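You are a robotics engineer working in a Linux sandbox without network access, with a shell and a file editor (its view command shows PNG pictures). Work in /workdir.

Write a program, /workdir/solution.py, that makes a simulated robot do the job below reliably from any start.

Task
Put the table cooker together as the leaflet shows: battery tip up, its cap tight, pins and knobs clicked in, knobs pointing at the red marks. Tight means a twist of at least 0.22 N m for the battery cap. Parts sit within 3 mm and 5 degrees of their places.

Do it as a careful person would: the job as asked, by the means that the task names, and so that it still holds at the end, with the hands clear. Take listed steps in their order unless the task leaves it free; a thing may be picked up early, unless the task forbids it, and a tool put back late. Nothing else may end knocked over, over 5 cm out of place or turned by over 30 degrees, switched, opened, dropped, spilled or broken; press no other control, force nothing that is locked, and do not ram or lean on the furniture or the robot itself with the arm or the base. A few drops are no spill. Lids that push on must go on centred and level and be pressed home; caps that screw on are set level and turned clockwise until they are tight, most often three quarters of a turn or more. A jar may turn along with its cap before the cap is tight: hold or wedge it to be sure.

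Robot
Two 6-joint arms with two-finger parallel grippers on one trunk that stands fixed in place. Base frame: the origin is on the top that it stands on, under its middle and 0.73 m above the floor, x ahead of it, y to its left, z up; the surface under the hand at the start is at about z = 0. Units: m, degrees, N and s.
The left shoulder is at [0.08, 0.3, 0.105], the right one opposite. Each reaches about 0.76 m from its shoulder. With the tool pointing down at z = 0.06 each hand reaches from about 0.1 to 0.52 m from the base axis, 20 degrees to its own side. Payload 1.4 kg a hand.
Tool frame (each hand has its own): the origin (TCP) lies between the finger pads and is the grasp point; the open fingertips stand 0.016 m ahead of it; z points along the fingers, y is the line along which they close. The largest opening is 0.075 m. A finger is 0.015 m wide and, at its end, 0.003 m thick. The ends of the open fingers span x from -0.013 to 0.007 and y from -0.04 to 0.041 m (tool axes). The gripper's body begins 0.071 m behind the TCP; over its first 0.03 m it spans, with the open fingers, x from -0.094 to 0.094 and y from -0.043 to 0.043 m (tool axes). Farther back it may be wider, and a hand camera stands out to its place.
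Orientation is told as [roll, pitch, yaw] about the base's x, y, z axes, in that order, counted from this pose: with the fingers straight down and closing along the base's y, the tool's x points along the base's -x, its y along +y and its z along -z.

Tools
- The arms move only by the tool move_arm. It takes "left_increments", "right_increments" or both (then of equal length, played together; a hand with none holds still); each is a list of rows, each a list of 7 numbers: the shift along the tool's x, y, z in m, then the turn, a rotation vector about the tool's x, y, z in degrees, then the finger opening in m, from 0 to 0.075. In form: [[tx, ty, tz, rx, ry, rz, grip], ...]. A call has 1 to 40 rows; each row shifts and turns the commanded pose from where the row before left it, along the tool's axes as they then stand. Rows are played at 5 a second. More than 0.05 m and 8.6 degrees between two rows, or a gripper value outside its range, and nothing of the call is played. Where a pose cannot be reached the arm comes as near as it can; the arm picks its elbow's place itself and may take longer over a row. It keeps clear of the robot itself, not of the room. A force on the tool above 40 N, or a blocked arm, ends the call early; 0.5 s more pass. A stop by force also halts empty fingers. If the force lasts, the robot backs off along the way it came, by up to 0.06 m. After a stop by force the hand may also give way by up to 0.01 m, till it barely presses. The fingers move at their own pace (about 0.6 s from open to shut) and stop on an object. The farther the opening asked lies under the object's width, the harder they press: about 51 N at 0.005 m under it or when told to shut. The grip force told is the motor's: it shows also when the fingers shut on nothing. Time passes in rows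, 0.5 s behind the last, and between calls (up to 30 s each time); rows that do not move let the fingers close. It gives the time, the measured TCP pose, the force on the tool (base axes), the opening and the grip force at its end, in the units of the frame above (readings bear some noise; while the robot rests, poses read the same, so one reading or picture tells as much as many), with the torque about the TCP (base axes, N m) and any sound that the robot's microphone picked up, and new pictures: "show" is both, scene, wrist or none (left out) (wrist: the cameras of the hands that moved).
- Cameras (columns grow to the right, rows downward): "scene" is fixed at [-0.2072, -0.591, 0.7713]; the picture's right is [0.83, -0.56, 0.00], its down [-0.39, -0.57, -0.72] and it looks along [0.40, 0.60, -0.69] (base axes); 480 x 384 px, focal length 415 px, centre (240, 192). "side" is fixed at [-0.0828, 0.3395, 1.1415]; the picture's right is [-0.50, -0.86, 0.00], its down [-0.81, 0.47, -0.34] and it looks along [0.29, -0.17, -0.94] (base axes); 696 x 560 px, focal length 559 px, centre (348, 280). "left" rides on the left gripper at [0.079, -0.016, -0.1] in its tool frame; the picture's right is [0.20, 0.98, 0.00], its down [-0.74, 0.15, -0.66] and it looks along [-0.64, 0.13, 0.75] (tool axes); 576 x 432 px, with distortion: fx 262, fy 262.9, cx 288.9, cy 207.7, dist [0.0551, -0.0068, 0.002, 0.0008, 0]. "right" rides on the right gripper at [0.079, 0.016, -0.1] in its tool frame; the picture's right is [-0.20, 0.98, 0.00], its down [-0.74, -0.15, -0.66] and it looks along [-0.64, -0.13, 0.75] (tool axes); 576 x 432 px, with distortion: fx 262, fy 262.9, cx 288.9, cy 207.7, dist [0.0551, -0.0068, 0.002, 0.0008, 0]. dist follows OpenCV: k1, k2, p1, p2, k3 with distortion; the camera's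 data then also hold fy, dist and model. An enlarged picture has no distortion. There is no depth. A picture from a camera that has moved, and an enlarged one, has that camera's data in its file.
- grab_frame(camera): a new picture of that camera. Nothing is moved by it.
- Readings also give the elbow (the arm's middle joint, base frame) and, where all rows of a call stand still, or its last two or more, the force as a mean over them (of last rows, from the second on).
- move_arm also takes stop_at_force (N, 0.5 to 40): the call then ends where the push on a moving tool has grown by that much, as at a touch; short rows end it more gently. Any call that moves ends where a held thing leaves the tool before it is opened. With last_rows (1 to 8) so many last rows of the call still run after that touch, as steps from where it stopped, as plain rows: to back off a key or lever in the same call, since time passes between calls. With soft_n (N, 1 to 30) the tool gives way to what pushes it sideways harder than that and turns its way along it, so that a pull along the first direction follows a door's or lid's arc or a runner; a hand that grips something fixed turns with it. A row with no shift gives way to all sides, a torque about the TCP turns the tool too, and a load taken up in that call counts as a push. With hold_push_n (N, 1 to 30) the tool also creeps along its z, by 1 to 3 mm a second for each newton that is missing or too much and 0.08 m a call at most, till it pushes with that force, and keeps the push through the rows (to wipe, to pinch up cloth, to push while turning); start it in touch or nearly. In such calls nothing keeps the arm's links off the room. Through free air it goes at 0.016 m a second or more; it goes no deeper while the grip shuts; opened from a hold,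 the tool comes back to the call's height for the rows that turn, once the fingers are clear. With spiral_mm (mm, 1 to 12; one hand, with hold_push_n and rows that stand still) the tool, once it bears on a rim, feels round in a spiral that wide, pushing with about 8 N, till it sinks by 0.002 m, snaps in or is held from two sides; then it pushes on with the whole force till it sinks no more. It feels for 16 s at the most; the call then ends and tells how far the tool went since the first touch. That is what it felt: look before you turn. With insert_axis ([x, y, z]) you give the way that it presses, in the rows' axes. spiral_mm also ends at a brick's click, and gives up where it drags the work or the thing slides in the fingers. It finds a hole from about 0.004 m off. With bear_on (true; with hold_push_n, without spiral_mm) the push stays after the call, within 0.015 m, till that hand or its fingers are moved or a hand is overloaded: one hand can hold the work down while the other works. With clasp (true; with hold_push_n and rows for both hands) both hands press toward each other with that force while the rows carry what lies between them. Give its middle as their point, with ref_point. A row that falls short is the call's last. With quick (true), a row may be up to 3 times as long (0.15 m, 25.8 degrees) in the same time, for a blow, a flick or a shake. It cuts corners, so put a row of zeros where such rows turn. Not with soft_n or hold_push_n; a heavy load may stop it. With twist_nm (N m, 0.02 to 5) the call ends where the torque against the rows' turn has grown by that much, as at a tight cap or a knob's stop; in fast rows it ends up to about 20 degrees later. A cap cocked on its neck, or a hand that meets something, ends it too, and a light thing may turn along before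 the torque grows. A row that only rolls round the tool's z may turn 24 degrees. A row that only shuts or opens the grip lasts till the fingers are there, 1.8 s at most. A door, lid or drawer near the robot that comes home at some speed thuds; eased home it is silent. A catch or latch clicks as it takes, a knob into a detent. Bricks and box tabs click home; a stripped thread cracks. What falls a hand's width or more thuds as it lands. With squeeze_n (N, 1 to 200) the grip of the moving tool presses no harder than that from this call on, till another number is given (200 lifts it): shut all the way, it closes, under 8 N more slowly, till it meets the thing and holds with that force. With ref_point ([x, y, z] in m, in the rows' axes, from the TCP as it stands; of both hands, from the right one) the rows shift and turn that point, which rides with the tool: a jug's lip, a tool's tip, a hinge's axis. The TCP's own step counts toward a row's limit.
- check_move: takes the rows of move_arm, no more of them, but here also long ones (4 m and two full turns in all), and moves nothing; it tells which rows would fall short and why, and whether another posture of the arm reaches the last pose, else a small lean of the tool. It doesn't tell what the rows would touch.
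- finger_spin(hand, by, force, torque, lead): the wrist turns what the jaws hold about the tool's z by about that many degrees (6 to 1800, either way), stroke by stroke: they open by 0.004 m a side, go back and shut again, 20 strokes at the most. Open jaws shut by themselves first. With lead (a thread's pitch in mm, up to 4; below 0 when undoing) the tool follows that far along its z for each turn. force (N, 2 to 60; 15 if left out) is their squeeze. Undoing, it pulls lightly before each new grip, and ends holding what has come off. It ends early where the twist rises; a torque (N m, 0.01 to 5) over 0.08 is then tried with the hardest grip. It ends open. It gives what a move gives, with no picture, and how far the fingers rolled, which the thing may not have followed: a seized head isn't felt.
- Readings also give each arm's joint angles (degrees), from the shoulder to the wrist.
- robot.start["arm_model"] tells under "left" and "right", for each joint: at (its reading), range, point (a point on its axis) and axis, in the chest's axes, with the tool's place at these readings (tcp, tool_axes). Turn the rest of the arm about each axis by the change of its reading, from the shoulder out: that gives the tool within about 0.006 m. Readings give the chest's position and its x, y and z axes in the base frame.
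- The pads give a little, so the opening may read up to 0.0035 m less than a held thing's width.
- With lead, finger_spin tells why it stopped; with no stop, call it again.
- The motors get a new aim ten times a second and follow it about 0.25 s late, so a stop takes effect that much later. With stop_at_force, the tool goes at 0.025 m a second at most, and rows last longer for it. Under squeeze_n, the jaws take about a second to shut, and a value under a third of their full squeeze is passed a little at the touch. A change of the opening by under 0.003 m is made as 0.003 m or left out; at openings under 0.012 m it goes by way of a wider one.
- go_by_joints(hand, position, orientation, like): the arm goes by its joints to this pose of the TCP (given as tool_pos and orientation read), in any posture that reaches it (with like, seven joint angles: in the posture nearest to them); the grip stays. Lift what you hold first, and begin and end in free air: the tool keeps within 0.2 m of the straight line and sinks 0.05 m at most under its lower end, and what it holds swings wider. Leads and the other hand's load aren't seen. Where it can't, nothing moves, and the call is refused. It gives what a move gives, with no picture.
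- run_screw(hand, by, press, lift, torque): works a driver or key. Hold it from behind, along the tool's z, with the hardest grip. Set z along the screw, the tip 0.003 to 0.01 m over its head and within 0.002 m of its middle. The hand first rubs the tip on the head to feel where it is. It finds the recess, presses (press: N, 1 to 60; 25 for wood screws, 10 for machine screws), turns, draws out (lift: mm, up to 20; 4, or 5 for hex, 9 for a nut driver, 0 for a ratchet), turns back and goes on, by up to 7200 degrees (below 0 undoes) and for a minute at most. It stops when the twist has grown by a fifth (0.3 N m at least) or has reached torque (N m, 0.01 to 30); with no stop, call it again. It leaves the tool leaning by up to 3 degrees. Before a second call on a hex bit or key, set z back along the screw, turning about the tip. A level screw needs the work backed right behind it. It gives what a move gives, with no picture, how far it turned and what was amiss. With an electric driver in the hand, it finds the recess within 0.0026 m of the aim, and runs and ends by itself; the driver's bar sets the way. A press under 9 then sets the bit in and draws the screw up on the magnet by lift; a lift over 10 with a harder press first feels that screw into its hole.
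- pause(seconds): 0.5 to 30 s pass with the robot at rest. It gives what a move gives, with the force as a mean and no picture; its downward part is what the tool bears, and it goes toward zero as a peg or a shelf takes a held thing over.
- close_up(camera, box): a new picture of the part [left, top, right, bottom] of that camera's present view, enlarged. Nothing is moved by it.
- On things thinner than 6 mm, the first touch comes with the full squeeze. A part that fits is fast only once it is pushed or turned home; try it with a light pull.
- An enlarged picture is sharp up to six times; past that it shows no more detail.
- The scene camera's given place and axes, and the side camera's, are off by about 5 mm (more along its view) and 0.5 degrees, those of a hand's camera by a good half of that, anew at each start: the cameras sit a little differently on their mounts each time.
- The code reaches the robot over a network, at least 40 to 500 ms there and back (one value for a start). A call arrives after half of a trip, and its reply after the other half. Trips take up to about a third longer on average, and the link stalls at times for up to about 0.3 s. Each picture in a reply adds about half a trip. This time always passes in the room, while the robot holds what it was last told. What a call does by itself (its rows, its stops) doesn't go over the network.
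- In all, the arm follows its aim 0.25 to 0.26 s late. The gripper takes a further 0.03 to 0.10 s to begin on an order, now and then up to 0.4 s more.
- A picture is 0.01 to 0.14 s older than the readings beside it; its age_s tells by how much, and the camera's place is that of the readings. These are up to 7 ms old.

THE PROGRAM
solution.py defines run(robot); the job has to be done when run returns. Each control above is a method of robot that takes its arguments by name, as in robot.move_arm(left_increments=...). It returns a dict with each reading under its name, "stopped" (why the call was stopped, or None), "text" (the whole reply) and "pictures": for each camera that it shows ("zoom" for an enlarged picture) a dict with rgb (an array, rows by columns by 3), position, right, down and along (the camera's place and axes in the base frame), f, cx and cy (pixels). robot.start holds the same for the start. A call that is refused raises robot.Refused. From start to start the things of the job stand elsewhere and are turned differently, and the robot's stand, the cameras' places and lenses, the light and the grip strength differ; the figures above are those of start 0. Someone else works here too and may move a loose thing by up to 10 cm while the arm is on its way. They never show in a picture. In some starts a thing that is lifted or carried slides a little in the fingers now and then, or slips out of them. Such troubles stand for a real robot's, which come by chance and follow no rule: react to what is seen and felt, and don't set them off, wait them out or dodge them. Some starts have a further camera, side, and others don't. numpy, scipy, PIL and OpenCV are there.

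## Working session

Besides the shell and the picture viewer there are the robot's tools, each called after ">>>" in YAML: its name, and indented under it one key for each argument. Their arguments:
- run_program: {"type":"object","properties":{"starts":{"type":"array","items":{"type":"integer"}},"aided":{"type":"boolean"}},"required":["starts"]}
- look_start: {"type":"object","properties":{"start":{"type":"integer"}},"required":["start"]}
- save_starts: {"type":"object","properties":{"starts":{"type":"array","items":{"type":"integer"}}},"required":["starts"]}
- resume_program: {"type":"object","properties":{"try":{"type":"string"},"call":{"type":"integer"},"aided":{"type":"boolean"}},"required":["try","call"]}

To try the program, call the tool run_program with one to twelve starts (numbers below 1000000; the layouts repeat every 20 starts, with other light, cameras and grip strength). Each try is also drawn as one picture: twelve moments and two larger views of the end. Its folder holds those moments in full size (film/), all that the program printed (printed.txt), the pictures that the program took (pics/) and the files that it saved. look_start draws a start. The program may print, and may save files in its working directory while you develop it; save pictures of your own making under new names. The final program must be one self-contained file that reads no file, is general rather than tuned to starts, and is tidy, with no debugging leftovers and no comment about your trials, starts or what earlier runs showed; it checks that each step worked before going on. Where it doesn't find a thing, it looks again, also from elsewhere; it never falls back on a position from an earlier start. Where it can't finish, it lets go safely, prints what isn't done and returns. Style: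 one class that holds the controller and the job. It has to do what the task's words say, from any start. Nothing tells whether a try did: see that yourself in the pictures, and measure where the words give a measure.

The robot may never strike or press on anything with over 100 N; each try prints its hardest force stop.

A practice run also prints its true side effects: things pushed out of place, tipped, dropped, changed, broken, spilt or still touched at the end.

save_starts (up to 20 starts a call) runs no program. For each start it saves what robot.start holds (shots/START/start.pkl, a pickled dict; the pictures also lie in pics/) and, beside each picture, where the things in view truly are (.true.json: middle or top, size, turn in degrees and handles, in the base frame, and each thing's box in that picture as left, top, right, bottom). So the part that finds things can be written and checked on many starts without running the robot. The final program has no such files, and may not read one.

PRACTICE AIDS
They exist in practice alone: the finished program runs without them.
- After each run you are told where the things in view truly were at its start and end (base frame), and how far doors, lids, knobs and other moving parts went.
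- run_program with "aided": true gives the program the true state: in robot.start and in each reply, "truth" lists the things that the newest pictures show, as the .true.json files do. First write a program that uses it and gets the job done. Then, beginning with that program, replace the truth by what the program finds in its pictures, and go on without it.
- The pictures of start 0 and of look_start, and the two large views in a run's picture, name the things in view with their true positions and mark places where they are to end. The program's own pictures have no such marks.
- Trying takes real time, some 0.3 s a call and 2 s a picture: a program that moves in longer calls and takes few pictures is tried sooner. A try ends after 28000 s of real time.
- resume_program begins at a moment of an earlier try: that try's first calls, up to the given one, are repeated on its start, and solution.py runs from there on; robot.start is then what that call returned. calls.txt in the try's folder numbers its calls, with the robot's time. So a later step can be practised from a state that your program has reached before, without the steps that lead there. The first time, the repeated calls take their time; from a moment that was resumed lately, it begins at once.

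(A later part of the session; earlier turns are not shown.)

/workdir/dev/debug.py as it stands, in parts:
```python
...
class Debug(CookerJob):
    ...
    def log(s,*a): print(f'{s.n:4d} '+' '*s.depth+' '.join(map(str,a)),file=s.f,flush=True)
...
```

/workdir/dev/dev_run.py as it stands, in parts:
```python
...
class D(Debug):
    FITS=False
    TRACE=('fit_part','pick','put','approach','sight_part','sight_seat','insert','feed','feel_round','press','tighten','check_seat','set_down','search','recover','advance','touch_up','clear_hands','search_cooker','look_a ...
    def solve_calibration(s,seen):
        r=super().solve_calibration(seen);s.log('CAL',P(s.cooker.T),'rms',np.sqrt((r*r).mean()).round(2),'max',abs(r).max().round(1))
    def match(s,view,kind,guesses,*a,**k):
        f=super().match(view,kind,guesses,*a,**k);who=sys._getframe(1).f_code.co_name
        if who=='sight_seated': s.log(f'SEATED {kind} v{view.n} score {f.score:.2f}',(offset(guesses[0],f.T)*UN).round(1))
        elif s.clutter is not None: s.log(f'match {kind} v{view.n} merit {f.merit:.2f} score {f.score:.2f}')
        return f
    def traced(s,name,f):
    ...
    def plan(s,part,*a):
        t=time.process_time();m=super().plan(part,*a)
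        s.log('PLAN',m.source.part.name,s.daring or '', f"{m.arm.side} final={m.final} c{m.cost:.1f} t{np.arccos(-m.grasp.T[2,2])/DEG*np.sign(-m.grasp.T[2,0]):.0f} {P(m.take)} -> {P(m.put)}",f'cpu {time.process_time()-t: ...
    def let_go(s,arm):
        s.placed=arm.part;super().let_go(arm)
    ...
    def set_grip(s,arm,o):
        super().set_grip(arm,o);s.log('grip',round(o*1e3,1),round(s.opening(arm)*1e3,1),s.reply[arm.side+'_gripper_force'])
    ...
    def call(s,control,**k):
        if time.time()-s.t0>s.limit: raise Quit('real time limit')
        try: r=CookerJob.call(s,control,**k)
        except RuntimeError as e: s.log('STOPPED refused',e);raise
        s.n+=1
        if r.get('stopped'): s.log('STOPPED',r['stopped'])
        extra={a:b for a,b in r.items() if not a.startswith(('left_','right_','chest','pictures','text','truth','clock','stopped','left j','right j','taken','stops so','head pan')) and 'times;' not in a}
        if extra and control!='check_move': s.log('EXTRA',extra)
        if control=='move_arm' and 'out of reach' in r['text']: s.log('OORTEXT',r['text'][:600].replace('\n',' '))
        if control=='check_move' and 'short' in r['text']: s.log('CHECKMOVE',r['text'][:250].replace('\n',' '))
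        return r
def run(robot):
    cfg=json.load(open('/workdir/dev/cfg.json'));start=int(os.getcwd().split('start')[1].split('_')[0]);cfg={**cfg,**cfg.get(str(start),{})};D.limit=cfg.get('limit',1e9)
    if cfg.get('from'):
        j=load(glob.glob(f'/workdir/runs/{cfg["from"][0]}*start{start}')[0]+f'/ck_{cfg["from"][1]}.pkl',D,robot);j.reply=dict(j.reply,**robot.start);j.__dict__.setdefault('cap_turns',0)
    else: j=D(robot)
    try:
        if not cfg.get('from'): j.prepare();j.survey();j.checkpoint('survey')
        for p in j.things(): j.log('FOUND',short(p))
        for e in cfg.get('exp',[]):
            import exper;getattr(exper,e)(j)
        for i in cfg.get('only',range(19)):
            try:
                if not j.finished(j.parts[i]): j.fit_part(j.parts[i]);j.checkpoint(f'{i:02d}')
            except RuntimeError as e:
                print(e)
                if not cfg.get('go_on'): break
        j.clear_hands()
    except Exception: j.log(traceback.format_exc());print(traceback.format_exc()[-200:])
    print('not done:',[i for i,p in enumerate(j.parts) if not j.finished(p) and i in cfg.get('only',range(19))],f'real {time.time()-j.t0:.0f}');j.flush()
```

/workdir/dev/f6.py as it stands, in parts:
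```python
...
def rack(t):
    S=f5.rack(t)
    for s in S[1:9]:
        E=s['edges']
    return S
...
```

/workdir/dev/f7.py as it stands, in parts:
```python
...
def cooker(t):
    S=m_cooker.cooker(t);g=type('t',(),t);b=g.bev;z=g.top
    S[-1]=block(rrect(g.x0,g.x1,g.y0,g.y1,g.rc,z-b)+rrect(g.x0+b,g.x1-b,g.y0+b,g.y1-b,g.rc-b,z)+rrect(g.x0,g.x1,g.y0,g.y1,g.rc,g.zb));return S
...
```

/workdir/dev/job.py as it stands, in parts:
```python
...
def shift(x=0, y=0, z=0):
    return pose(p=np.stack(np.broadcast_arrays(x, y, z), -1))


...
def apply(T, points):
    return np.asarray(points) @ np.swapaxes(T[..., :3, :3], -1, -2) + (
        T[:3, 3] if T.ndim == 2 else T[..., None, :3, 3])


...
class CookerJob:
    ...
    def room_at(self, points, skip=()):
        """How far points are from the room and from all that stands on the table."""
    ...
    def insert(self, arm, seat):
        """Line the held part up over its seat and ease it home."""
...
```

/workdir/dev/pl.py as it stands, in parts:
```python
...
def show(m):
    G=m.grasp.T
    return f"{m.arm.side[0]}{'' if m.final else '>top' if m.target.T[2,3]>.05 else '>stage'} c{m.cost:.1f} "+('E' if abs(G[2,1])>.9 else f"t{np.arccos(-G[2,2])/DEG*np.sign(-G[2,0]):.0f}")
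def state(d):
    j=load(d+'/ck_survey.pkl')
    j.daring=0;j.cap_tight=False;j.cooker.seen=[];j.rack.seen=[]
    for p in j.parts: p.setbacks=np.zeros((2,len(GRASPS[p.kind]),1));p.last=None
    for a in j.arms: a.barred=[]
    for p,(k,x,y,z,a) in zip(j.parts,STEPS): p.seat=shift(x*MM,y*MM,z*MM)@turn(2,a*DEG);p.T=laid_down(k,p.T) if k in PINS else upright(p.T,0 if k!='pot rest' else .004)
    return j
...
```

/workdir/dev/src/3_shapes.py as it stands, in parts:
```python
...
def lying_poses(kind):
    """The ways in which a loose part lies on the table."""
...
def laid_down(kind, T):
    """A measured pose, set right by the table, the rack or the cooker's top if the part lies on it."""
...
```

```bash
cd /workdir/dev; python - <<'EOF'
s=open('dev_run.py').read()
s=s.replace("'search_cooker','look_at','screw')","'search_cooker','search_rest','look_at','screw')")
s=s.replace("    def let_go(s,arm):","""    DROP=()
    def fit_part(s,part):
        s.to_drop=part.kind in s.DROP;super().fit_part(part)
    def withdraw(s,arm,rise):
        super().withdraw(arm,rise)
        if arm.part and getattr(s,'to_drop',0):
            s.to_drop=False;s.log('PLAN dropping it');s.set_grip(arm,arm.grasp.release);s.set_grip(arm,0);raise RuntimeError('dropped on purpose')
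    def let_go(s,arm):""")
s=s.replace("D.limit=cfg.get('limit',1e9)","D.limit=cfg.get('limit',1e9);D.DROP=cfg.get('drop',())")
s=s.replace("except RuntimeError as e:\n                print(e)","except (RuntimeError,LookupError) as e:\n                print(e)")
open('dev_run.py','w').write(s)
EOF
cat /tmp/mc_a.txt | tail -5; ps aux | grep mc.py | head -3
cat > /tmp/fr.py <<'EOF'
import sys,os,glob,re;sys.path.insert(0,'/workdir/dev');os.chdir('/tmp')
from pl import *
rng=np.random.default_rng(1)
for s in (100,101,104,106,107):
  for k in range(5):
    j=state(f'/workdir/runs/022_start{s}');t=time.time()
    for p in j.parts[:9]: p.T=j.cooker.T@p.seat;p.done=True
    p=j.parts[9];L=lying_poses(p.kind)
    while 1:
        T=shift(*(j.rack.T@shift(rng.uniform(-.08,.08),rng.choice([-.085,.055])))[:2,3])@L[rng.integers(48)]
        if j.room_at(apply(T,SKINS[p.kind][:,:3])).min()>.002: break
        if time.time()-t>2: break
    p.T=laid_down(p.kind,T);assert abs(p.T-T).max()<1e-6
    o=''
    for n in range(6):
        try: m=j.plan(p)
        except RuntimeError: o+=' NONE';break
        w=m.source.part;o+=f' [{"lying" if w.T[2,2]<.9 else "up"}]'+(f'D{j.daring*1e3}' if j.daring else '')+show(m)
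        w.T,p.T=p.T,w.T;p.T=m.put
        if m.final: break
    print(s,o,f'{time.time()-t:.0f}s',flush=True)
EOF
python /tmp/fr.py
```

```text
5 [18, 17, 18] 
6 [20, 20, 20] 
7 [18, 18, 18] 
8 [19, 18, 18] 
9 [17, 17, 16] 
agent     9612  0.0  0.0   4320  2644 ?        S    10:05   0:00 grep mc.py
100  [lying]l>stage c10.1 t90 [lying]r c13.0 t-45 1s
100  [lying]l>stage c9.8 t90 [lying]r c13.0 t-45 1s
100  [lying]l>stage c9.0 t90 [lying]l>top c11.6 t-50 [up]l c1.0 t0 1s
100  [up]l c1.0 t0 0s
100  [lying]l>stage c9.5 t-70 [lying]r c13.0 t-45 1s
101  [lying]l>stage c9.0 t-90 [lying]l>top c11.4 t-50 [up]l c1.6 t5 1s
101  [lying]l>stage c10.5 t90 [lying]l>top c12.7 t-50 [up]l c1.9 t10 1s
101  [lying]l>stage c10.6 t-90 [lying]l>top c11.4 t-50 [up]l c1.6 t5 1s
101  [lying]l>stage c9.0 t-90 [lying]l>top c11.4 t-50 [up]l c1.9 t10 1s
101  [lying]l>stage c9.0 t-90 [lying]l>top c11.4 t-50 [up]l c1.6 t5 1s
104  [lying]l c15.2 t-50 0s
104  [up]l>top c5.3 t20 [up]l c2.2 t5 1s
104  [up]l>top c5.3 t20 [up]l c2.2 t5 1s
104  [lying]l c13.4 t-50 0s
104  [lying]l>stage c10.7 t90 [lying]l>top c11.0 t-50 [up]l>top c5.3 t20 [up]l c2.2 t5 2s
106  [lying]l>stage c10.5 t90 [lying]l>top c11.9 t-50 [up]D2.5l>top c5.5 t0 [up]l c2.2 t20 3s
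106  [lying]l c12.1 t-50 0s
106  [up]D2.5l>top c5.5 t0 [up]l c2.2 t20 2s
106  [lying]l>stage c9.0 t-90 [lying]l c12.0 t-50 1s
106  [lying]l>stage c10.6 t-70 [lying]l>top c11.9 t-50 [up]D2.5l>top c5.5 t0 [up]l c2.2 t20 3s
107  [lying]l>top c11.9 t-50 [up]l c1.3 t5 0s
107  [lying]l>stage c9.0 t-90 [lying]r>top c13.2 t-45 [up]l c2.6 t0 1s
107  [lying]l>stage c9.2 t90 [lying]r>top c13.2 t-45 [up]l c2.6 t0 1s
107  [lying]l>stage c9.0 t90 [lying]r c13.1 t-45 1s
107  [up]l c1.3 t5 0s
```

```bash
cd /workdir/dev; cat > cfg.json <<'EOF'
{"limit":5000,
 "110":{"only":[0,8,9,10,11,12],"drop":["pot rest"],"go_on":1,"limit":4200},
 "112":{"only":[0,8,9,10,11,12],"drop":["pot rest"],"go_on":1,"limit":4200},
 "114":{"only":[0,1,3,5,7,8,13,14,16,17],"drop":["drip pan","copper pin","burner head","crown","crown cover","wind guard","battery","cap","collar","black knob"],"go_on":1,"limit":4500}}
EOF
cat ../solution.py; python -c "import dev_run"
```

```text
import sys;sys.path.insert(0,'/workdir/dev')
from dev_run import run
```

>>> run_program:
  starts: [79,80,81,103,104,106,111,117,118,110,112,114]

```text
start 79: the program ran to its end; ended at 1059 s after 389 calls; force stops 0; side effects: none; picture: runs/023_start79/film.png
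truly, at the start (base frame, m): table cooker middle [0.28, 0.162, 0.044], turned -90.0 degrees; drip pan middle [0.253, -0.081, 0.009], turned -92.0 degrees; burner head middle [0.296, 0.464, 0.01], turned 45.0 degrees; inner flame crown middle [0.124, -0.149, 0.011], turned -46.0 degrees; brass flame ring middle [0.186, 0.435, 0.006], turned 131.0 degrees; flame ring cover middle [0.192, 0.533, 0.006], turned -75.0 degrees; crown cover middle [0.561, -0.294, 0.007], turned -30.0 degrees; wind guard middle [0.592, -0.116, 0.011], turned 82.0 degrees; pot rest middle [0.468, 0.356, 0.032], turned -95.0 degrees; pot rest middle [0.43, 0.36, 0.032], turned -95.0 degrees; pot rest middle [0.392, 0.363, 0.032], turned -95.0 degrees; pot rest middle [0.354, 0.367, 0.032], turned -95.0 degrees; battery middle [0.374, -0.138, 0.031], turned 21.0 degrees; knob collar middle [0.477, -0.309, 0.004], turned 133.0 degrees; knob collar middle [0.345, -0.328, 0.004], turned 150.0 degrees; spark plug middle [0.438, 0.489, 0.006], turned 26.0 degrees
truly, at the end (base frame, m): table cooker middle [0.28, 0.162, 0.044], turned -90.0 degrees; drip pan middle [0.269, 0.204, 0.065], turned -63.0 degrees; burner head middle [0.296, 0.464, 0.01], turned 45.0 degrees; inner flame crown middle [0.124, -0.149, 0.011], turned -46.0 degrees; brass flame ring middle [0.185, 0.435, 0.006], turned 131.0 degrees; flame ring cover middle [0.192, 0.533, 0.006], turned -75.0 degrees; crown cover middle [0.561, -0.294, 0.007], turned -30.0 degrees; wind guard middle [0.592, -0.116, 0.011], turned 82.0 degrees; pot rest middle [0.468, 0.356, 0.032], turned -95.0 degrees; pot rest middle [0.43, 0.36, 0.032], turned -95.0 degrees; battery middle [0.374, -0.138, 0.031], turned 21.0 degrees; knob collar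 middle [0.477, -0.309, 0.004], turned 133.0 degrees; knob collar middle [0.345, -0.328, 0.004], turned 150.0 degrees; spark plug middle [0.438, 0.489, 0.006], turned 26.0 degrees; flame sensor middle [0.379, 0.085, 0.005], turned -129.0 degrees; battery cap middle [0.291, -0.209, 0.009], turned -113.0 degrees
the copper pin could not be fitted: the fingers do not get round the copper pin
not done: [1, 2, 3, 4, 5, 6, 7, 8, 9, 10, 11, 12, 13, 14, 15, 16, 17, 18] real 1620

start 80: the program ran to its end; ended at 2546 s after 1077 calls; force stops 0; side effects: ck rest2 is still touched; picture: runs/023_start80/film.png
truly, at the start (base frame, m): table cooker middle [0.268, 0.17, 0.044], turned -87.0 degrees; drip pan middle [0.201, -0.1, 0.009], turned -94.0 degrees; burner head middle [-0.035, 0.418, 0.01], turned 75.0 degrees; inner flame crown middle [0.168, -0.331, 0.011], turned -174.0 degrees; brass flame ring middle [0.281, 0.522, 0.006], turned 103.0 degrees; flame ring cover middle [0.459, 0.523, 0.006], turned 173.0 degrees; crown cover middle [-0.067, -0.226, 0.007], turned 153.0 degrees; wind guard middle [0.411, -0.06, 0.011], turned -89.0 degrees; pot rest middle [0.378, 0.418, 0.032], turned -82.0 degrees; pot rest middle [0.341, 0.413, 0.032], turned -82.0 degrees; pot rest middle [0.303, 0.407, 0.032], turned -82.0 degrees; pot rest middle [0.265, 0.402, 0.032], turned -82.0 degrees; battery middle [0.405, -0.284, 0.031], turned -100.0 degrees; knob collar middle [0.261, -0.238, 0.004], turned -21.0 degrees; knob collar middle [0.461, -0.214, 0.004], turned -124.0 degrees; spark plug middle [0.102, 0.552, 0.006], turned -106.0 degrees
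truly, at the end (base frame, m): table cooker middle [0.268, 0.17, 0.044], turned -87.0 degrees; drip pan middle [0.254, 0.213, 0.065], turned -120.0 degrees; burner head middle [0.254, 0.212, 0.071], turned 58.0 degrees; inner flame crown middle [0.254, 0.212, 0.088], turned -42.0 degrees; brass flame ring middle [0.254, 0.212, 0.083], turned 117.0 degrees; flame ring cover middle [0.253, 0.212, 0.09], turned 100.0 degrees; crown cover middle [0.253, 0.212, 0.1], turned 76.0 degrees; wind guard middle [0.254, 0.214, 0.069], turned -87.0 degrees; pot rest middle [0.22, 0.176, 0.092], turned 49.0 degrees; pot rest middle [0.305, 0.168, 0.092], turned -42.0 degrees; pot rest middle [0.216, 0.244, 0.108], turned -42.0 degrees; pot rest middle [0.264, 0.402, 0.032], turned -82.0 degrees; battery middle [0.405, -0.284, 0.031], turned -100.0 degrees; knob collar middle [0.261, -0.238, 0.004], turned -21.0 degrees; knob collar middle [0.461, -0.214, 0.004], turned -124.0 degrees; spark plug middle [0.23, 0.184, 0.08], turned 173.0 degrees
"/workdir/dev/dev_run.py", line 60, in call
    if time.time()-s.t0>s.limit: raise Quit('real time limit')
                                 ^^^^^^^^^^^^^^^^^^^^^^^^^^^^^
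dev_run.Quit: real time limit

not done: [10, 11, 12, 13, 14, 15, 16, 17, 18] real 5006

start 81: the program ran to its end; ended at 2755 s after 1059 calls; force stops 0; side effects: none; picture: runs/023_start81/film.png
truly, at the start (base frame, m): table cooker middle [0.266, 0.21, 0.044], turned -92.0 degrees; drip pan middle [0.164, -0.033, 0.009], turned -86.0 degrees; burner head middle [0.241, 0.495, 0.01], turned -163.0 degrees; inner flame crown middle [0.389, -0.142, 0.011], turned 165.0 degrees; brass flame ring middle [0.185, 0.61, 0.006], turned -105.0 degrees; flame ring cover middle [0.342, 0.564, 0.006], turned -47.0 degrees; crown cover middle [0.446, -0.279, 0.007], turned -109.0 degrees; wind guard middle [0.38, -0.034, 0.011], turned -93.0 degrees; pot rest middle [0.333, 0.405, 0.032], turned -90.0 degrees; pot rest middle [0.295, 0.405, 0.032], turned -90.0 degrees; pot rest middle [0.257, 0.405, 0.032], turned -90.0 degrees; pot rest middle [0.219, 0.406, 0.032], turned -90.0 degrees; battery middle [0.493, -0.212, 0.031], turned 4.0 degrees; knob collar middle [-0.014, -0.162, 0.004], turned 131.0 degrees; knob collar middle [0.275, -0.276, 0.004], turned -8.0 degrees; spark plug middle [0.022, 0.543, 0.006], turned -145.0 degrees
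truly, at the end (base frame, m): table cooker middle [0.266, 0.21, 0.044], turned -92.0 degrees; drip pan middle [0.257, 0.252, 0.065], turned -100.0 degrees; burner head middle [0.257, 0.253, 0.071], turned -177.0 degrees; inner flame crown middle [0.256, 0.253, 0.088], turned -177.0 degrees; brass flame ring middle [0.258, 0.252, 0.083], turned 22.0 degrees; flame ring cover middle [0.258, 0.253, 0.09], turned 128.0 degrees; crown cover middle [0.256, 0.253, 0.1], turned -62.0 degrees; wind guard middle [0.257, 0.251, 0.069], turned -2.0 degrees; pot rest middle [0.22, 0.217, 0.092], turned 43.0 degrees; pot rest middle [0.222, 0.289, 0.092], turned -47.0 degrees; pot rest middle [0.294, 0.287, 0.092], turned -137.0 degrees; pot rest middle [0.292, 0.215, 0.092], turned 133.0 degrees; battery middle [0.318, 0.113, 0.044], turned 82.0 degrees; knob collar middle [0.19, 0.117, 0.06], turned 28.0 degrees; knob collar middle [0.248, 0.116, 0.06], turned 106.0 degrees; spark plug middle [0.23, 0.228, 0.08], turned -149.0 degrees
not done: [] real 4491

start 103: the program ran to its end; ended at 1556 s after 670 calls; force stops 0; side effects: none; picture: runs/023_start103/film.png
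truly, at the start (base frame, m): table cooker middle [0.298, 0.128, 0.044], turned -86.0 degrees; drip pan middle [0.283, -0.125, 0.009], turned -90.0 degrees; burner head middle [0.231, 0.508, 0.01], turned 12.0 degrees; inner flame crown middle [0.495, -0.252, 0.011], turned 33.0 degrees; brass flame ring middle [0.334, 0.463, 0.006], turned -117.0 degrees; flame ring cover middle [0.181, 0.362, 0.006], turned 130.0 degrees; crown cover middle [0.161, -0.277, 0.007], turned 14.0 degrees; wind guard middle [0.492, -0.119, 0.011], turned -94.0 degrees; pot rest middle [0.466, 0.352, 0.032], turned -89.0 degrees; pot rest middle [0.428, 0.351, 0.032], turned -89.0 degrees; pot rest middle [0.39, 0.35, 0.032], turned -89.0 degrees; pot rest middle [0.352, 0.349, 0.032], turned -89.0 degrees; battery middle [0.463, -0.323, 0.031], turned -53.0 degrees; knob collar middle [0.151, -0.065, 0.004], turned 161.0 degrees; knob collar middle [0.055, -0.149, 0.004], turned -41.0 degrees; spark plug middle [0.562, 0.518, 0.006], turned -152.0 degrees
truly, at the end (base frame, m): table cooker middle [0.298, 0.128, 0.044], turned -86.0 degrees; drip pan middle [0.284, 0.168, 0.065], turned -82.0 degrees; burner head middle [0.284, 0.169, 0.071], turned 136.0 degrees; inner flame crown middle [0.284, 0.169, 0.088], turned -132.0 degrees; brass flame ring middle [0.283, 0.169, 0.083], turned 143.0 degrees; flame ring cover middle [0.284, 0.168, 0.09], turned 64.0 degrees; crown cover middle [0.284, 0.168, 0.1], turned 7.0 degrees; wind guard middle [0.282, 0.168, 0.069], turned -86.0 degrees; pot rest middle [0.211, 0.12, 0.072], turned 13.0 degrees; pot rest middle [0.249, 0.129, 0.092], turned 49.0 degrees; pot rest middle [0.315, 0.207, 0.092], turned -132.0 degrees; pot rest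 middle [0.321, 0.134, 0.092], turned 139.0 degrees; battery middle [0.463, -0.323, 0.031], turned -53.0 degrees; knob collar middle [0.151, -0.065, 0.004], turned 161.0 degrees; knob collar middle [0.055, -0.149, 0.004], turned -41.0 degrees; spark plug middle [0.26, 0.142, 0.08], turned 173.0 degrees
the pot rest could not be fitted: the hands cannot get at the pot rest
not done: [12, 13, 14, 15, 16, 17, 18] real 2293

start 104: the program ran to its end; ended at 808 s after 378 calls; force stops 0; side effects: none; picture: runs/023_start104/film.png
truly, at the start (base frame, m): table cooker middle [0.371, 0.319, 0.044], turned -93.0 degrees; drip pan middle [0.291, 0.08, 0.009], turned -89.0 degrees; burner head middle [0.188, 0.549, 0.01], turned -144.0 degrees; inner flame crown middle [0.168, 0.068, 0.011], turned 135.0 degrees; brass flame ring middle [0.22, 0.694, 0.006], turned 3.0 degrees; flame ring cover middle [0.399, 0.698, 0.006], turned -49.0 degrees; crown cover middle [0.323, -0.15, 0.007], turned 73.0 degrees; wind guard middle [0.479, 0.075, 0.011], turned -99.0 degrees; pot rest middle [0.468, 0.522, 0.032], turned -99.0 degrees; pot rest middle [0.431, 0.528, 0.032], turned -99.0 degrees; pot rest middle [0.393, 0.534, 0.032], turned -99.0 degrees; pot rest middle [0.356, 0.54, 0.032], turned -99.0 degrees; battery middle [0.431, -0.116, 0.031], turned -107.0 degrees; knob collar middle [0.583, -0.109, 0.004], turned -144.0 degrees; knob collar middle [0.124, -0.077, 0.004], turned -158.0 degrees; spark plug middle [0.462, 0.622, 0.006], turned 37.0 degrees
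truly, at the end (base frame, m): table cooker middle [0.371, 0.319, 0.044], turned -93.0 degrees; drip pan middle [0.363, 0.362, 0.065], turned -40.0 degrees; burner head middle [0.188, 0.549, 0.01], turned -144.0 degrees; inner flame crown middle [0.168, 0.068, 0.011], turned 135.0 degrees; brass flame ring middle [0.22, 0.694, 0.006], turned 3.0 degrees; flame ring cover middle [0.399, 0.698, 0.006], turned -49.0 degrees; crown cover middle [0.323, -0.15, 0.007], turned 73.0 degrees; wind guard middle [0.479, 0.075, 0.011], turned -99.0 degrees; pot rest middle [0.468, 0.522, 0.032], turned -99.0 degrees; pot rest middle [0.431, 0.528, 0.032], turned -99.0 degrees; pot rest middle [0.393, 0.534, 0.032], turned -99.0 degrees; pot rest middle [0.356, 0.54, 0.032], turned -99.0 degrees; battery middle [0.431, -0.116, 0.031], turned -107.0 degrees; knob collar middle [0.583, -0.109, 0.004], turned -144.0 degrees; knob collar middle [0.124, -0.077, 0.004], turned -158.0 degrees; spark plug middle [0.462, 0.622, 0.006], turned 37.0 degrees
the copper pin could not be fitted: it does not sit right
not done: [1, 2, 3, 4, 5, 6, 7, 8, 9, 10, 11, 12, 13, 14, 15, 16, 17, 18] real 904

start 106: the program ran to its end; ended at 1417 s after 663 calls; force stops 0; side effects: none; picture: runs/023_start106/film.png
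truly, at the start (base frame, m): table cooker middle [0.317, 0.323, 0.044], turned -94.0 degrees; drip pan middle [0.283, 0.075, 0.009], turned -90.0 degrees; burner head middle [0.423, 0.625, 0.01], turned -95.0 degrees; inner flame crown middle [0.501, -0.09, 0.011], turned -112.0 degrees; brass flame ring middle [0.204, 0.638, 0.006], turned 54.0 degrees; flame ring cover middle [0.544, 0.694, 0.006], turned -152.0 degrees; crown cover middle [0.615, -0.162, 0.007], turned 158.0 degrees; wind guard middle [0.568, 0.04, 0.011], turned -147.0 degrees; pot rest middle [0.367, 0.521, 0.032], turned -90.0 degrees; pot rest middle [0.329, 0.521, 0.032], turned -90.0 degrees; pot rest middle [0.291, 0.521, 0.032], turned -90.0 degrees; pot rest middle [0.253, 0.521, 0.032], turned -90.0 degrees; battery middle [0.44, -0.153, 0.031], turned -157.0 degrees; knob collar middle [0.23, -0.125, 0.004], turned 5.0 degrees; knob collar middle [0.096, 0.021, 0.004], turned -74.0 degrees; spark plug middle [0.468, 0.284, 0.006], turned 129.0 degrees
truly, at the end (base frame, m): table cooker middle [0.317, 0.323, 0.044], turned -94.0 degrees; drip pan middle [0.454, 0.231, 0.041], turned -97.0 degrees; burner head middle [0.423, 0.625, 0.01], turned -95.0 degrees; inner flame crown middle [0.501, -0.09, 0.011], turned -112.0 degrees; brass flame ring middle [0.204, 0.638, 0.006], turned 54.0 degrees; flame ring cover middle [0.544, 0.694, 0.006], turned -152.0 degrees; crown cover middle [0.615, -0.162, 0.007], turned 158.0 degrees; wind guard middle [0.568, 0.04, 0.011], turned -147.0 degrees; pot rest middle [0.367, 0.521, 0.032], turned -90.0 degrees; pot rest middle [0.329, 0.521, 0.032], turned -90.0 degrees; pot rest middle [0.291, 0.521, 0.032], turned -90.0 degrees; pot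 rest middle [0.253, 0.521, 0.032], turned -90.0 degrees; battery middle [0.387, -0.182, 0.017], turned 116.0 degrees; knob collar middle [0.23, -0.125, 0.004], turned 5.0 degrees; knob collar middle [0.096, 0.021, 0.004], turned -74.0 degrees; spark plug middle [0.512, 0.325, 0.006], turned -140.0 degrees
the drip pan is nowhere to be seen
not done: [0, 1, 2, 3, 4, 5, 6, 7, 8, 9, 10, 11, 12, 13, 14, 15, 16, 17, 18] real 1410

start 111: the program ran to its end; ended at 2238 s after 1044 calls; force stops 1, the hardest at 40 N; side effects: none; picture: runs/023_start111/film.png
truly, at the start (base frame, m): table cooker middle [0.329, 0.13, 0.044], turned -85.0 degrees; drip pan middle [0.251, -0.131, 0.009], turned -91.0 degrees; burner head middle [0.294, 0.486, 0.01], turned 173.0 degrees; inner flame crown middle [0.299, -0.405, 0.011], turned 111.0 degrees; brass flame ring middle [0.378, 0.512, 0.006], turned -93.0 degrees; flame ring cover middle [0.388, 0.414, 0.006], turned 122.0 degrees; crown cover middle [0.461, -0.273, 0.007], turned 44.0 degrees; wind guard middle [0.503, -0.134, 0.011], turned 77.0 degrees; pot rest middle [0.453, 0.329, 0.032], turned -90.0 degrees; pot rest middle [0.415, 0.329, 0.032], turned -90.0 degrees; pot rest middle [0.377, 0.329, 0.032], turned -90.0 degrees; pot rest middle [0.339, 0.329, 0.032], turned -90.0 degrees; battery middle [0.434, -0.365, 0.031], turned -17.0 degrees; knob collar middle [0.115, -0.176, 0.004], turned -28.0 degrees; knob collar middle [0.276, -0.322, 0.004], turned 163.0 degrees; spark plug middle [0.496, 0.18, 0.006], turned -150.0 degrees
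truly, at the end (base frame, m): table cooker middle [0.329, 0.13, 0.044], turned -85.0 degrees; drip pan middle [0.31, 0.167, 0.069], turned -161.0 degrees; burner head middle [0.314, 0.171, 0.071], turned -161.0 degrees; inner flame crown middle [0.321, 0.168, 0.093], turned 170.0 degrees; brass flame ring middle [0.315, 0.172, 0.083], turned 93.0 degrees; flame ring cover middle [0.388, 0.414, 0.006], turned 122.0 degrees; crown cover middle [0.461, -0.273, 0.007], turned 44.0 degrees; wind guard middle [0.503, -0.134, 0.011], turned 77.0 degrees; pot rest middle [0.453, 0.329, 0.032], turned -90.0 degrees; pot rest middle [0.415, 0.329, 0.032], turned -90.0 degrees; pot rest middle [0.377, 0.329, 0.032], turned -90.0 degrees; pot rest middle [0.339, 0.329, 0.032], turned -90.0 degrees; battery middle [0.434, -0.365, 0.031], turned -17.0 degrees; knob collar middle [0.115, -0.176, 0.004], turned -28.0 degrees; knob collar middle [0.276, -0.322, 0.004], turned 163.0 degrees; spark plug middle [0.291, 0.143, 0.08], turned -159.0 degrees
the crown is nowhere to be seen
not done: [5, 6, 7, 8, 9, 10, 11, 12, 13, 14, 15, 16, 17, 18] real 2654

start 117: the program ran to its end; ended at 2710 s after 1104 calls; force stops 0; side effects: ck rest0 is still touched; picture: runs/023_start117/film.png
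truly, at the start (base frame, m): table cooker middle [0.299, 0.323, 0.044], turned -83.0 degrees; drip pan middle [0.229, 0.074, 0.009], turned 1.0 degrees; burner head middle [0.113, 0.419, 0.01], turned 3.0 degrees; inner flame crown middle [0.46, 0.172, 0.011], turned 153.0 degrees; brass flame ring middle [0.281, 0.686, 0.006], turned -103.0 degrees; flame ring cover middle [0.485, 0.699, 0.006], turned 50.0 degrees; crown cover middle [0.384, -0.069, 0.007], turned -21.0 degrees; wind guard middle [0.56, 0.047, 0.011], turned -172.0 degrees; pot rest middle [0.458, 0.536, 0.032], turned -100.0 degrees; pot rest middle [0.42, 0.542, 0.032], turned -100.0 degrees; pot rest middle [0.383, 0.548, 0.032], turned -100.0 degrees; pot rest middle [0.346, 0.554, 0.032], turned -100.0 degrees; battery middle [0.512, -0.16, 0.031], turned 58.0 degrees; knob collar middle [0.534, -0.083, 0.004], turned -156.0 degrees; knob collar middle [0.146, -0.07, 0.004], turned 94.0 degrees; spark plug middle [0.474, 0.263, 0.006], turned 169.0 degrees
truly, at the end (base frame, m): table cooker middle [0.299, 0.323, 0.044], turned -83.0 degrees; drip pan middle [0.282, 0.364, 0.065], turned 41.0 degrees; burner head middle [0.282, 0.363, 0.071], turned 1.0 degrees; inner flame crown middle [0.282, 0.363, 0.088], turned 170.0 degrees; brass flame ring middle [0.281, 0.362, 0.083], turned -166.0 degrees; flame ring cover middle [0.281, 0.362, 0.09], turned 18.0 degrees; crown cover middle [0.281, 0.362, 0.1], turned 27.0 degrees; wind guard middle [0.283, 0.365, 0.069], turned 9.0 degrees; pot rest middle [0.323, 0.332, 0.108], turned 144.0 degrees; pot rest middle [0.253, 0.324, 0.092], turned 54.0 degrees; pot rest middle [0.361, 0.556, 0.032], turned -100.0 degrees; pot rest middle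 [0.242, 0.395, 0.092], turned -35.0 degrees; battery middle [0.512, -0.16, 0.031], turned 58.0 degrees; knob collar middle [0.534, -0.083, 0.004], turned -156.0 degrees; knob collar middle [0.146, -0.07, 0.004], turned 94.0 degrees; spark plug middle [0.26, 0.334, 0.08], turned 131.0 degrees
"/workdir/dev/dev_run.py", line 60, in call
    if time.time()-s.t0>s.limit: raise Quit('real time limit')
                                 ^^^^^^^^^^^^^^^^^^^^^^^^^^^^^
dev_run.Quit: real time limit

not done: [11, 12, 13, 14, 15, 16, 17, 18] real 5008

start 118: the program ran to its end; ended at 2571 s after 1149 calls; force stops 0; side effects: none; picture: runs/023_start118/film.png
truly, at the start (base frame, m): table cooker middle [0.344, 0.126, 0.044], turned -96.0 degrees; drip pan middle [0.306, -0.137, 0.009], turned -92.0 degrees; burner head middle [0.241, 0.5, 0.01], turned -117.0 degrees; inner flame crown middle [0.59, -0.296, 0.011], turned -33.0 degrees; brass flame ring middle [0.25, 0.413, 0.006], turned -84.0 degrees; flame ring cover middle [0.473, 0.489, 0.006], turned 122.0 degrees; crown cover middle [0.359, -0.377, 0.007], turned 143.0 degrees; wind guard middle [0.573, -0.147, 0.011], turned -2.0 degrees; pot rest middle [0.486, 0.339, 0.032], turned -88.0 degrees; pot rest middle [0.448, 0.338, 0.032], turned -88.0 degrees; pot rest middle [0.41, 0.337, 0.032], turned -88.0 degrees; pot rest middle [0.372, 0.336, 0.032], turned -88.0 degrees; battery middle [0.528, -0.361, 0.031], turned -103.0 degrees; knob collar middle [0.14, -0.061, 0.004], turned -177.0 degrees; knob collar middle [0.163, -0.294, 0.004], turned -109.0 degrees; spark plug middle [0.332, 0.489, 0.006], turned -82.0 degrees
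truly, at the end (base frame, m): table cooker middle [0.344, 0.126, 0.044], turned -96.0 degrees; drip pan middle [0.337, 0.17, 0.065], turned -93.0 degrees; burner head middle [0.338, 0.168, 0.071], turned 0.0 degrees; inner flame crown middle [0.338, 0.169, 0.088], turned 158.0 degrees; brass flame ring middle [0.338, 0.168, 0.083], turned 121.0 degrees; flame ring cover middle [0.339, 0.167, 0.09], turned 122.0 degrees; crown cover middle [0.337, 0.221, 0.067], turned 21.0 degrees; wind guard middle [0.325, 0.141, 0.094], turned -34.0 degrees; pot rest middle [0.486, 0.339, 0.032], turned -88.0 degrees; pot rest middle [0.448, 0.338, 0.032], turned -88.0 degrees; pot rest middle [0.41, 0.337, 0.032], turned -88.0 degrees; pot rest middle [0.372, 0.336, 0.032], turned -88.0 degrees; battery middle [0.528, -0.361, 0.031], turned -103.0 degrees; knob collar middle [0.14, -0.061, 0.004], turned -177.0 degrees; knob collar middle [0.163, -0.294, 0.004], turned -109.0 degrees; spark plug middle [0.309, 0.146, 0.08], turned 166.0 degrees
the wind guard is nowhere to be seen
not done: [8, 9, 10, 11, 12, 13, 14, 15, 16, 17, 18] real 2971

start 110: the program ran to its end; ended at 928 s after 408 calls; force stops 0; side effects: none; picture: runs/023_start110/film.png
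truly, at the start (base frame, m): table cooker middle [0.348, 0.128, 0.044], turned -84.0 degrees; drip pan middle [0.283, -0.125, 0.009], turned -90.0 degrees; burner head middle [0.288, 0.438, 0.01], turned -180.0 degrees; inner flame crown middle [0.641, -0.186, 0.011], turned -132.0 degrees; brass flame ring middle [0.386, 0.473, 0.006], turned -91.0 degrees; flame ring cover middle [0.526, 0.493, 0.006], turned 71.0 degrees; crown cover middle [0.504, -0.255, 0.007], turned -71.0 degrees; wind guard middle [0.473, -0.125, 0.011], turned -104.0 degrees; pot rest middle [0.453, 0.329, 0.032], turned -90.0 degrees; pot rest middle [0.415, 0.329, 0.032], turned -90.0 degrees; pot rest middle [0.377, 0.329, 0.032], turned -90.0 degrees; pot rest middle [0.339, 0.329, 0.032], turned -90.0 degrees; battery middle [0.246, -0.37, 0.031], turned 2.0 degrees; knob collar middle [0.117, -0.057, 0.004], turned -26.0 degrees; knob collar middle [0.62, -0.258, 0.004], turned -171.0 degrees; spark plug middle [0.286, 0.524, 0.006], turned 120.0 degrees
truly, at the end (base frame, m): table cooker middle [0.348, 0.128, 0.044], turned -84.0 degrees; drip pan middle [0.332, 0.168, 0.065], turned -74.0 degrees; burner head middle [0.288, 0.438, 0.01], turned -180.0 degrees; inner flame crown middle [0.641, -0.186, 0.011], turned -132.0 degrees; brass flame ring middle [0.386, 0.473, 0.006], turned -91.0 degrees; flame ring cover middle [0.526, 0.493, 0.006], turned 71.0 degrees; crown cover middle [0.504, -0.255, 0.007], turned -71.0 degrees; wind guard middle [0.331, 0.167, 0.069], turned -84.0 degrees; pot rest middle [0.452, 0.329, 0.032], turned -94.0 degrees; pot rest middle [0.299, 0.128, 0.092], turned 50.0 degrees; pot rest middle [0.363, 0.207, 0.092], turned -129.0 degrees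; pot rest middle [0.37, 0.135, 0.092], turned 140.0 degrees; battery middle [0.246, -0.37, 0.031], turned 2.0 degrees; knob collar middle [0.117, -0.057, 0.004], turned -26.0 degrees; knob collar middle [0.62, -0.258, 0.004], turned -171.0 degrees; spark plug middle [0.286, 0.524, 0.006], turned 120.0 degrees
the pot rest could not be fitted: the hands cannot get at the pot rest
not done: [12] real 1299

start 112: the program ran to its end; ended at 1604 s after 575 calls; force stops 0; side effects: none; picture: runs/023_start112/film.png
truly, at the start (base frame, m): table cooker middle [0.288, 0.116, 0.044], turned -90.0 degrees; drip pan middle [0.289, -0.123, 0.009], turned -89.0 degrees; burner head middle [0.33, 0.517, 0.01], turned 168.0 degrees; inner flame crown middle [0.151, -0.206, 0.011], turned 87.0 degrees; brass flame ring middle [0.184, 0.49, 0.006], turned 136.0 degrees; flame ring cover middle [0.38, 0.404, 0.006], turned 180.0 degrees; crown cover middle [0.393, -0.397, 0.007], turned 110.0 degrees; wind guard middle [0.463, -0.125, 0.011], turned -90.0 degrees; pot rest middle [0.485, 0.316, 0.032], turned -90.0 degrees; pot rest middle [0.447, 0.316, 0.032], turned -90.0 degrees; pot rest middle [0.409, 0.316, 0.032], turned -90.0 degrees; pot rest middle [0.371, 0.316, 0.032], turned -90.0 degrees; battery middle [0.584, -0.293, 0.031], turned -142.0 degrees; knob collar middle [0.105, -0.059, 0.004], turned 21.0 degrees; knob collar middle [0.37, -0.251, 0.004], turned -113.0 degrees; spark plug middle [0.222, 0.334, 0.006], turned 35.0 degrees
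truly, at the end (base frame, m): table cooker middle [0.288, 0.116, 0.044], turned -90.0 degrees; drip pan middle [0.277, 0.157, 0.065], turned -63.0 degrees; burner head middle [0.33, 0.517, 0.01], turned 168.0 degrees; inner flame crown middle [0.151, -0.206, 0.011], turned 87.0 degrees; brass flame ring middle [0.184, 0.49, 0.006], turned 136.0 degrees; flame ring cover middle [0.38, 0.404, 0.006], turned 180.0 degrees; crown cover middle [0.393, -0.397, 0.007], turned 110.0 degrees; wind guard middle [0.276, 0.156, 0.069], turned -90.0 degrees; pot rest middle [0.469, 0.316, 0.038], turned -90.0 degrees; pot rest middle [0.446, 0.317, 0.032], turned -90.0 degrees; pot rest middle [0.407, 0.29, 0.02], turned -18.0 degrees; pot rest middle [0.311, 0.12, 0.092], turned 135.0 degrees; battery middle [0.584, -0.293, 0.031], turned -142.0 degrees; knob collar middle [0.105, -0.059, 0.004], turned 21.0 degrees; knob collar middle [0.37, -0.251, 0.004], turned -113.0 degrees; spark plug middle [0.222, 0.334, 0.006], turned 35.0 degrees
the pot rest is nowhere to be seen
the pot rest could not be fitted: the hands cannot get at the pot rest
the pot rest could not be fitted: the hands cannot get at the pot rest
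not done: [9, 11, 12] real 2132

start 114: the program ran to its end; ended at 2902 s after 1302 calls; force stops 0; side effects: none; picture: runs/023_start114/film.png
truly, at the start (base frame, m): table cooker middle [0.273, 0.116, 0.044], turned -95.0 degrees; drip pan middle [0.287, -0.14, 0.009], turned -91.0 degrees; burner head middle [0.163, 0.411, 0.01], turned 8.0 degrees; inner flame crown middle [0.375, -0.396, 0.011], turned 153.0 degrees; brass flame ring middle [0.354, 0.457, 0.006], turned -81.0 degrees; flame ring cover middle [0.466, 0.445, 0.006], turned -86.0 degrees; crown cover middle [0.474, -0.277, 0.007], turned 68.0 degrees; wind guard middle [0.462, -0.128, 0.011], turned -82.0 degrees; pot rest middle [0.431, 0.329, 0.032], turned -92.0 degrees; pot rest middle [0.393, 0.331, 0.032], turned -92.0 degrees; pot rest middle [0.355, 0.332, 0.032], turned -92.0 degrees; pot rest middle [0.317, 0.334, 0.032], turned -92.0 degrees; battery middle [0.471, -0.357, 0.031], turned 135.0 degrees; knob collar middle [0.193, -0.288, 0.004], turned 169.0 degrees; knob collar middle [0.227, -0.38, 0.004], turned -135.0 degrees; spark plug middle [0.264, 0.413, 0.006], turned 137.0 degrees
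truly, at the end (base frame, m): table cooker middle [0.273, 0.116, 0.044], turned -95.0 degrees; drip pan middle [0.265, 0.158, 0.065], turned -71.0 degrees; burner head middle [0.265, 0.158, 0.071], turned -67.0 degrees; inner flame crown middle [0.266, 0.158, 0.088], turned -123.0 degrees; brass flame ring middle [0.354, 0.457, 0.006], turned -81.0 degrees; flame ring cover middle [0.466, 0.445, 0.006], turned -86.0 degrees; crown cover middle [0.265, 0.158, 0.1], turned -88.0 degrees; wind guard middle [0.265, 0.157, 0.069], turned -5.0 degrees; pot rest middle [0.431, 0.329, 0.032], turned -92.0 degrees; pot rest middle [0.393, 0.331, 0.032], turned -92.0 degrees; pot rest middle [0.355, 0.332, 0.032], turned -92.0 degrees; pot rest middle [0.317, 0.334, 0.032], turned -92.0 degrees; battery middle [0.426, -0.336, 0.016], turned 62.0 degrees; knob collar middle [0.193, -0.288, 0.004], turned 169.0 degrees; knob collar middle [0.191, 0.028, 0.06], turned -81.0 degrees; spark plug middle [0.264, 0.413, 0.006], turned 137.0 degrees
the battery is nowhere to be seen
not done: [13] real 3510
```

```bash
cd /workdir/dev; python fr.py 023; for s in 79 104 106; do echo "== $s"; python lg.py 023_start$s | cut -c1-2200; done
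```

```text
drip pan 11 clean; 
copper pin 1 clean; 103:fr 111:frt5fr 114:fr 117:fr 118:fr 79:frt4f! 80:fr
white pin 0 clean; 103:fr 111:frt2frt1f 117:fr 118:fr 80:fr 81:fr
burner head 7 clean; 111:frt3frt3frt4frt4!
flame ring 4 clean; 111:fr 81:fr
crown 6 clean; 81:fr
ring cover 4 clean; 81:frt2f
crown cover 6 clean; 
wind guard 6 clean; 118:! 80:frfrf
pot rest 12 clean; 103:fX 110:frt3f 117:frt4frt1frfrt-1! 117:frX 117:fr 117:frt1frt-1frt-0frt2! 117:fr 117:fX 117:fr 117:frt3frt-0frt1frt1! 117:frt3frt1f 117:frt4frt0fr! 80:frt1frt1frt1frt1! 80:frt1frt-1frt-0frt2! 80:frt1fr 80:frt2frt0frt0frt0! 80:frt1frt0fr 80:frt2frt0frt0frt0! 81:frt2frt1fr
cap 2 clean; 
collar 3 clean; 
black knob 2 clean; 
battery 1 clean; 
red knob 1 clean; 
== 79
68 > search arr(200, 304) list19  | 135 *drip pan right F c0.3 t27 | 169 ok | 169 *copper pin left F c5.5 t-45 | 176 *hemmed 1 False | 186 *held F c1.5 [242.7 230.3 62.0 yaw -150.0 tilt 0.0] | 204 < feel_round 0.00629 | 219 STOPPED stopped in row 6 (left hand): the held thing left the tool | 219 {'thud'} | 219 ! feed: ('the left arm was held up: stopped in row 6 (left hand): the held thing left the tool') | 222 > search_cooker copper pin  | 226 > search arr(200, 304) (copper pin)  | 235 *copper pin 0.005 left f c7.6 t-90 | 239 < pick False | 239 > search_cooker copper pin  | 239 > search arr(200, 304) (copper pin)  | 244 *copper pin 0.0025 left f c8.6 t-90 | 251 ! approach: ('the fingers do not get round the copper pin') | 253 *copper pin 0.0025 left f c10.6 t-90 | 257 < pick False | 257 > search_cooker copper pin  | 257 > search arr(200, 304) (copper pin)  | 262 *copper pin 0.005 left f c14.3 t-90 | 270 ! approach: ('the fingers do not get round the copper pin') | 272 *copper pin 0.005 left f c16.5 t-90 | 281 < pick False | 281 > search_cooker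 copper pin  | 281 > search arr(200, 304) (copper pin)  | 286 *copper pin 0.0025 left f c13.5 t-90 | 296 < pick False | 296 > search_cooker copper pin  | 296 > search arr(200, 304) (copper pin)  | 301 *copper pin 0.0025 left f c14.2 t-90 | 305 < pick False | 305 > search_cooker copper pin  | 305 > search arr(200, 304) (copper pin)  | 310 *copper pin 0.0025 left f c14.1 t-90 | 314 < pick False | 314 *copper pin left f c9.1 t90 | 318 < pick False | 318 *copper pin 0.0025 left f c15.2 t-90 | 328 < pick False | 328 > search_cooker copper pin  | 328 > search arr(200, 304) (copper pin)  | 333 *copper pin 0.0025 left f c13.2 t-90 | 341 ! approach: ('the fingers do not get round the copper pin') | 343 *copper pin 0.0025 left f c15.1 t-90 | 351 ! approach: ('the fingers do not get round the copper pin') | 353 *copper pin 0.0025 left f c15.2 t-90 | 357 < pick False | 357 > search_cooker copper pin  | 357 > search arr(200, 304) (copper pin)  | 362 *copper pin 0.005 left f c16.7 t-90 | 372 < pick False | 372 > search_cooker copper pin  | 372 > search arr(200, 304) (copper pin)  | 377 *copper pin 0.005 left f c18.1 t-90 | 385 ! approac
== 104
69 > search arr(200, 304) list19  | 135 *drip pan left F c0.2 t27 | 169 ok | 169 *copper pin left f c0.1 t-80 | 194 *copper pin left F c3.9 t-45 | 199 *hemmed 1 True | 199 < pick False | 199 *copper pin left F c3.9 t-45 | 207 < pick False | 207 > search_cooker copper pin  | 207 > search arr(200, 304) (copper pin)  | 212 *copper pin left F c3.9 t-45 | 220 < pick False | 220 > search_cooker copper pin  | 220 > search arr(200, 304) (copper pin)  | 225 *copper pin left F c3.9 t-45 | 233 < pick False | 233 > search_cooker copper pin  | 233 > search arr(200, 304) (copper pin)  | 238 *copper pin left F c3.9 t-45 | 246 < pick False | 246 > search_cooker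 copper pin  | 246 > search arr(200, 304) (copper pin)  | 251 *copper pin left F c3.9 t-45 | 259 < pick False | 259 > search_cooker copper pin  | 259 > search arr(200, 304) (copper pin)  | 264 *copper pin left F c3.9 t-45 | 272 < pick False | 272 > search_cooker copper pin  | 272 > search arr(200, 304) (copper pin)  | 277 *copper pin left F c3.9 t-45 | 285 < pick False | 285 > search_cooker copper pin  | 285 > search arr(200, 304) (copper pin)  | 290 *copper pin left F c3.9 t-45 | 298 < pick False | 298 > search_cooker copper pin  | 298 > search arr(200, 304) (copper pin)  | 303 *copper pin left F c3.9 t-45 | 311 < pick False | 311 > search_cooker copper pin  | 311 > search arr(200, 304) (copper pin)  | 316 *copper pin left F c3.9 t-45 | 324 < pick False | 324 > search_cooker copper pin  | 324 > search arr(200, 304) (copper pin)  | 329 *copper pin left F c3.9 t-45 | 337 < pick False | 337 > search_cooker copper pin  | 337 > search arr(200, 304) (copper pin)  | 342 *copper pin left F c3.9 t-45 | 350 < pick False | 350 > search_cooker copper pin  | 350 > search arr(200, 304) (copper pin)  | 355 *copper pin left F c3.9 t-45 | 363 < pick False | 363 > search_cooker copper pin  | 363 > search arr(200, 304) (copper pin)  | 368 *copper pin left F c3.9 t-45 | 376 < pick False | 376 ! fit_part: ('the copper pin could not be fitted: it does not sit right') | 
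== 106
70 > search arr(200, 304) list19  | 144 *drip pan left F c0.9 t-29 | 160 STOPPED stopped in row 11 (left hand): the held thing left the tool | 160 ! put: ('the left arm was held up: stopped in row 11 (left hand): the held thing left the tool') | 163 > search_cooker drip pan  | 167 > search arr(200, 304) (drip pan)  | 326 > search_cooker drip pan  | 330 > search arr(200, 304) (drip pan)  | 491 > search_cooker drip pan  | 495 > search arr(200, 304) (drip pan)  | 661 ! advance: LookupError('the drip pan is nowhere to be seen') | 
```

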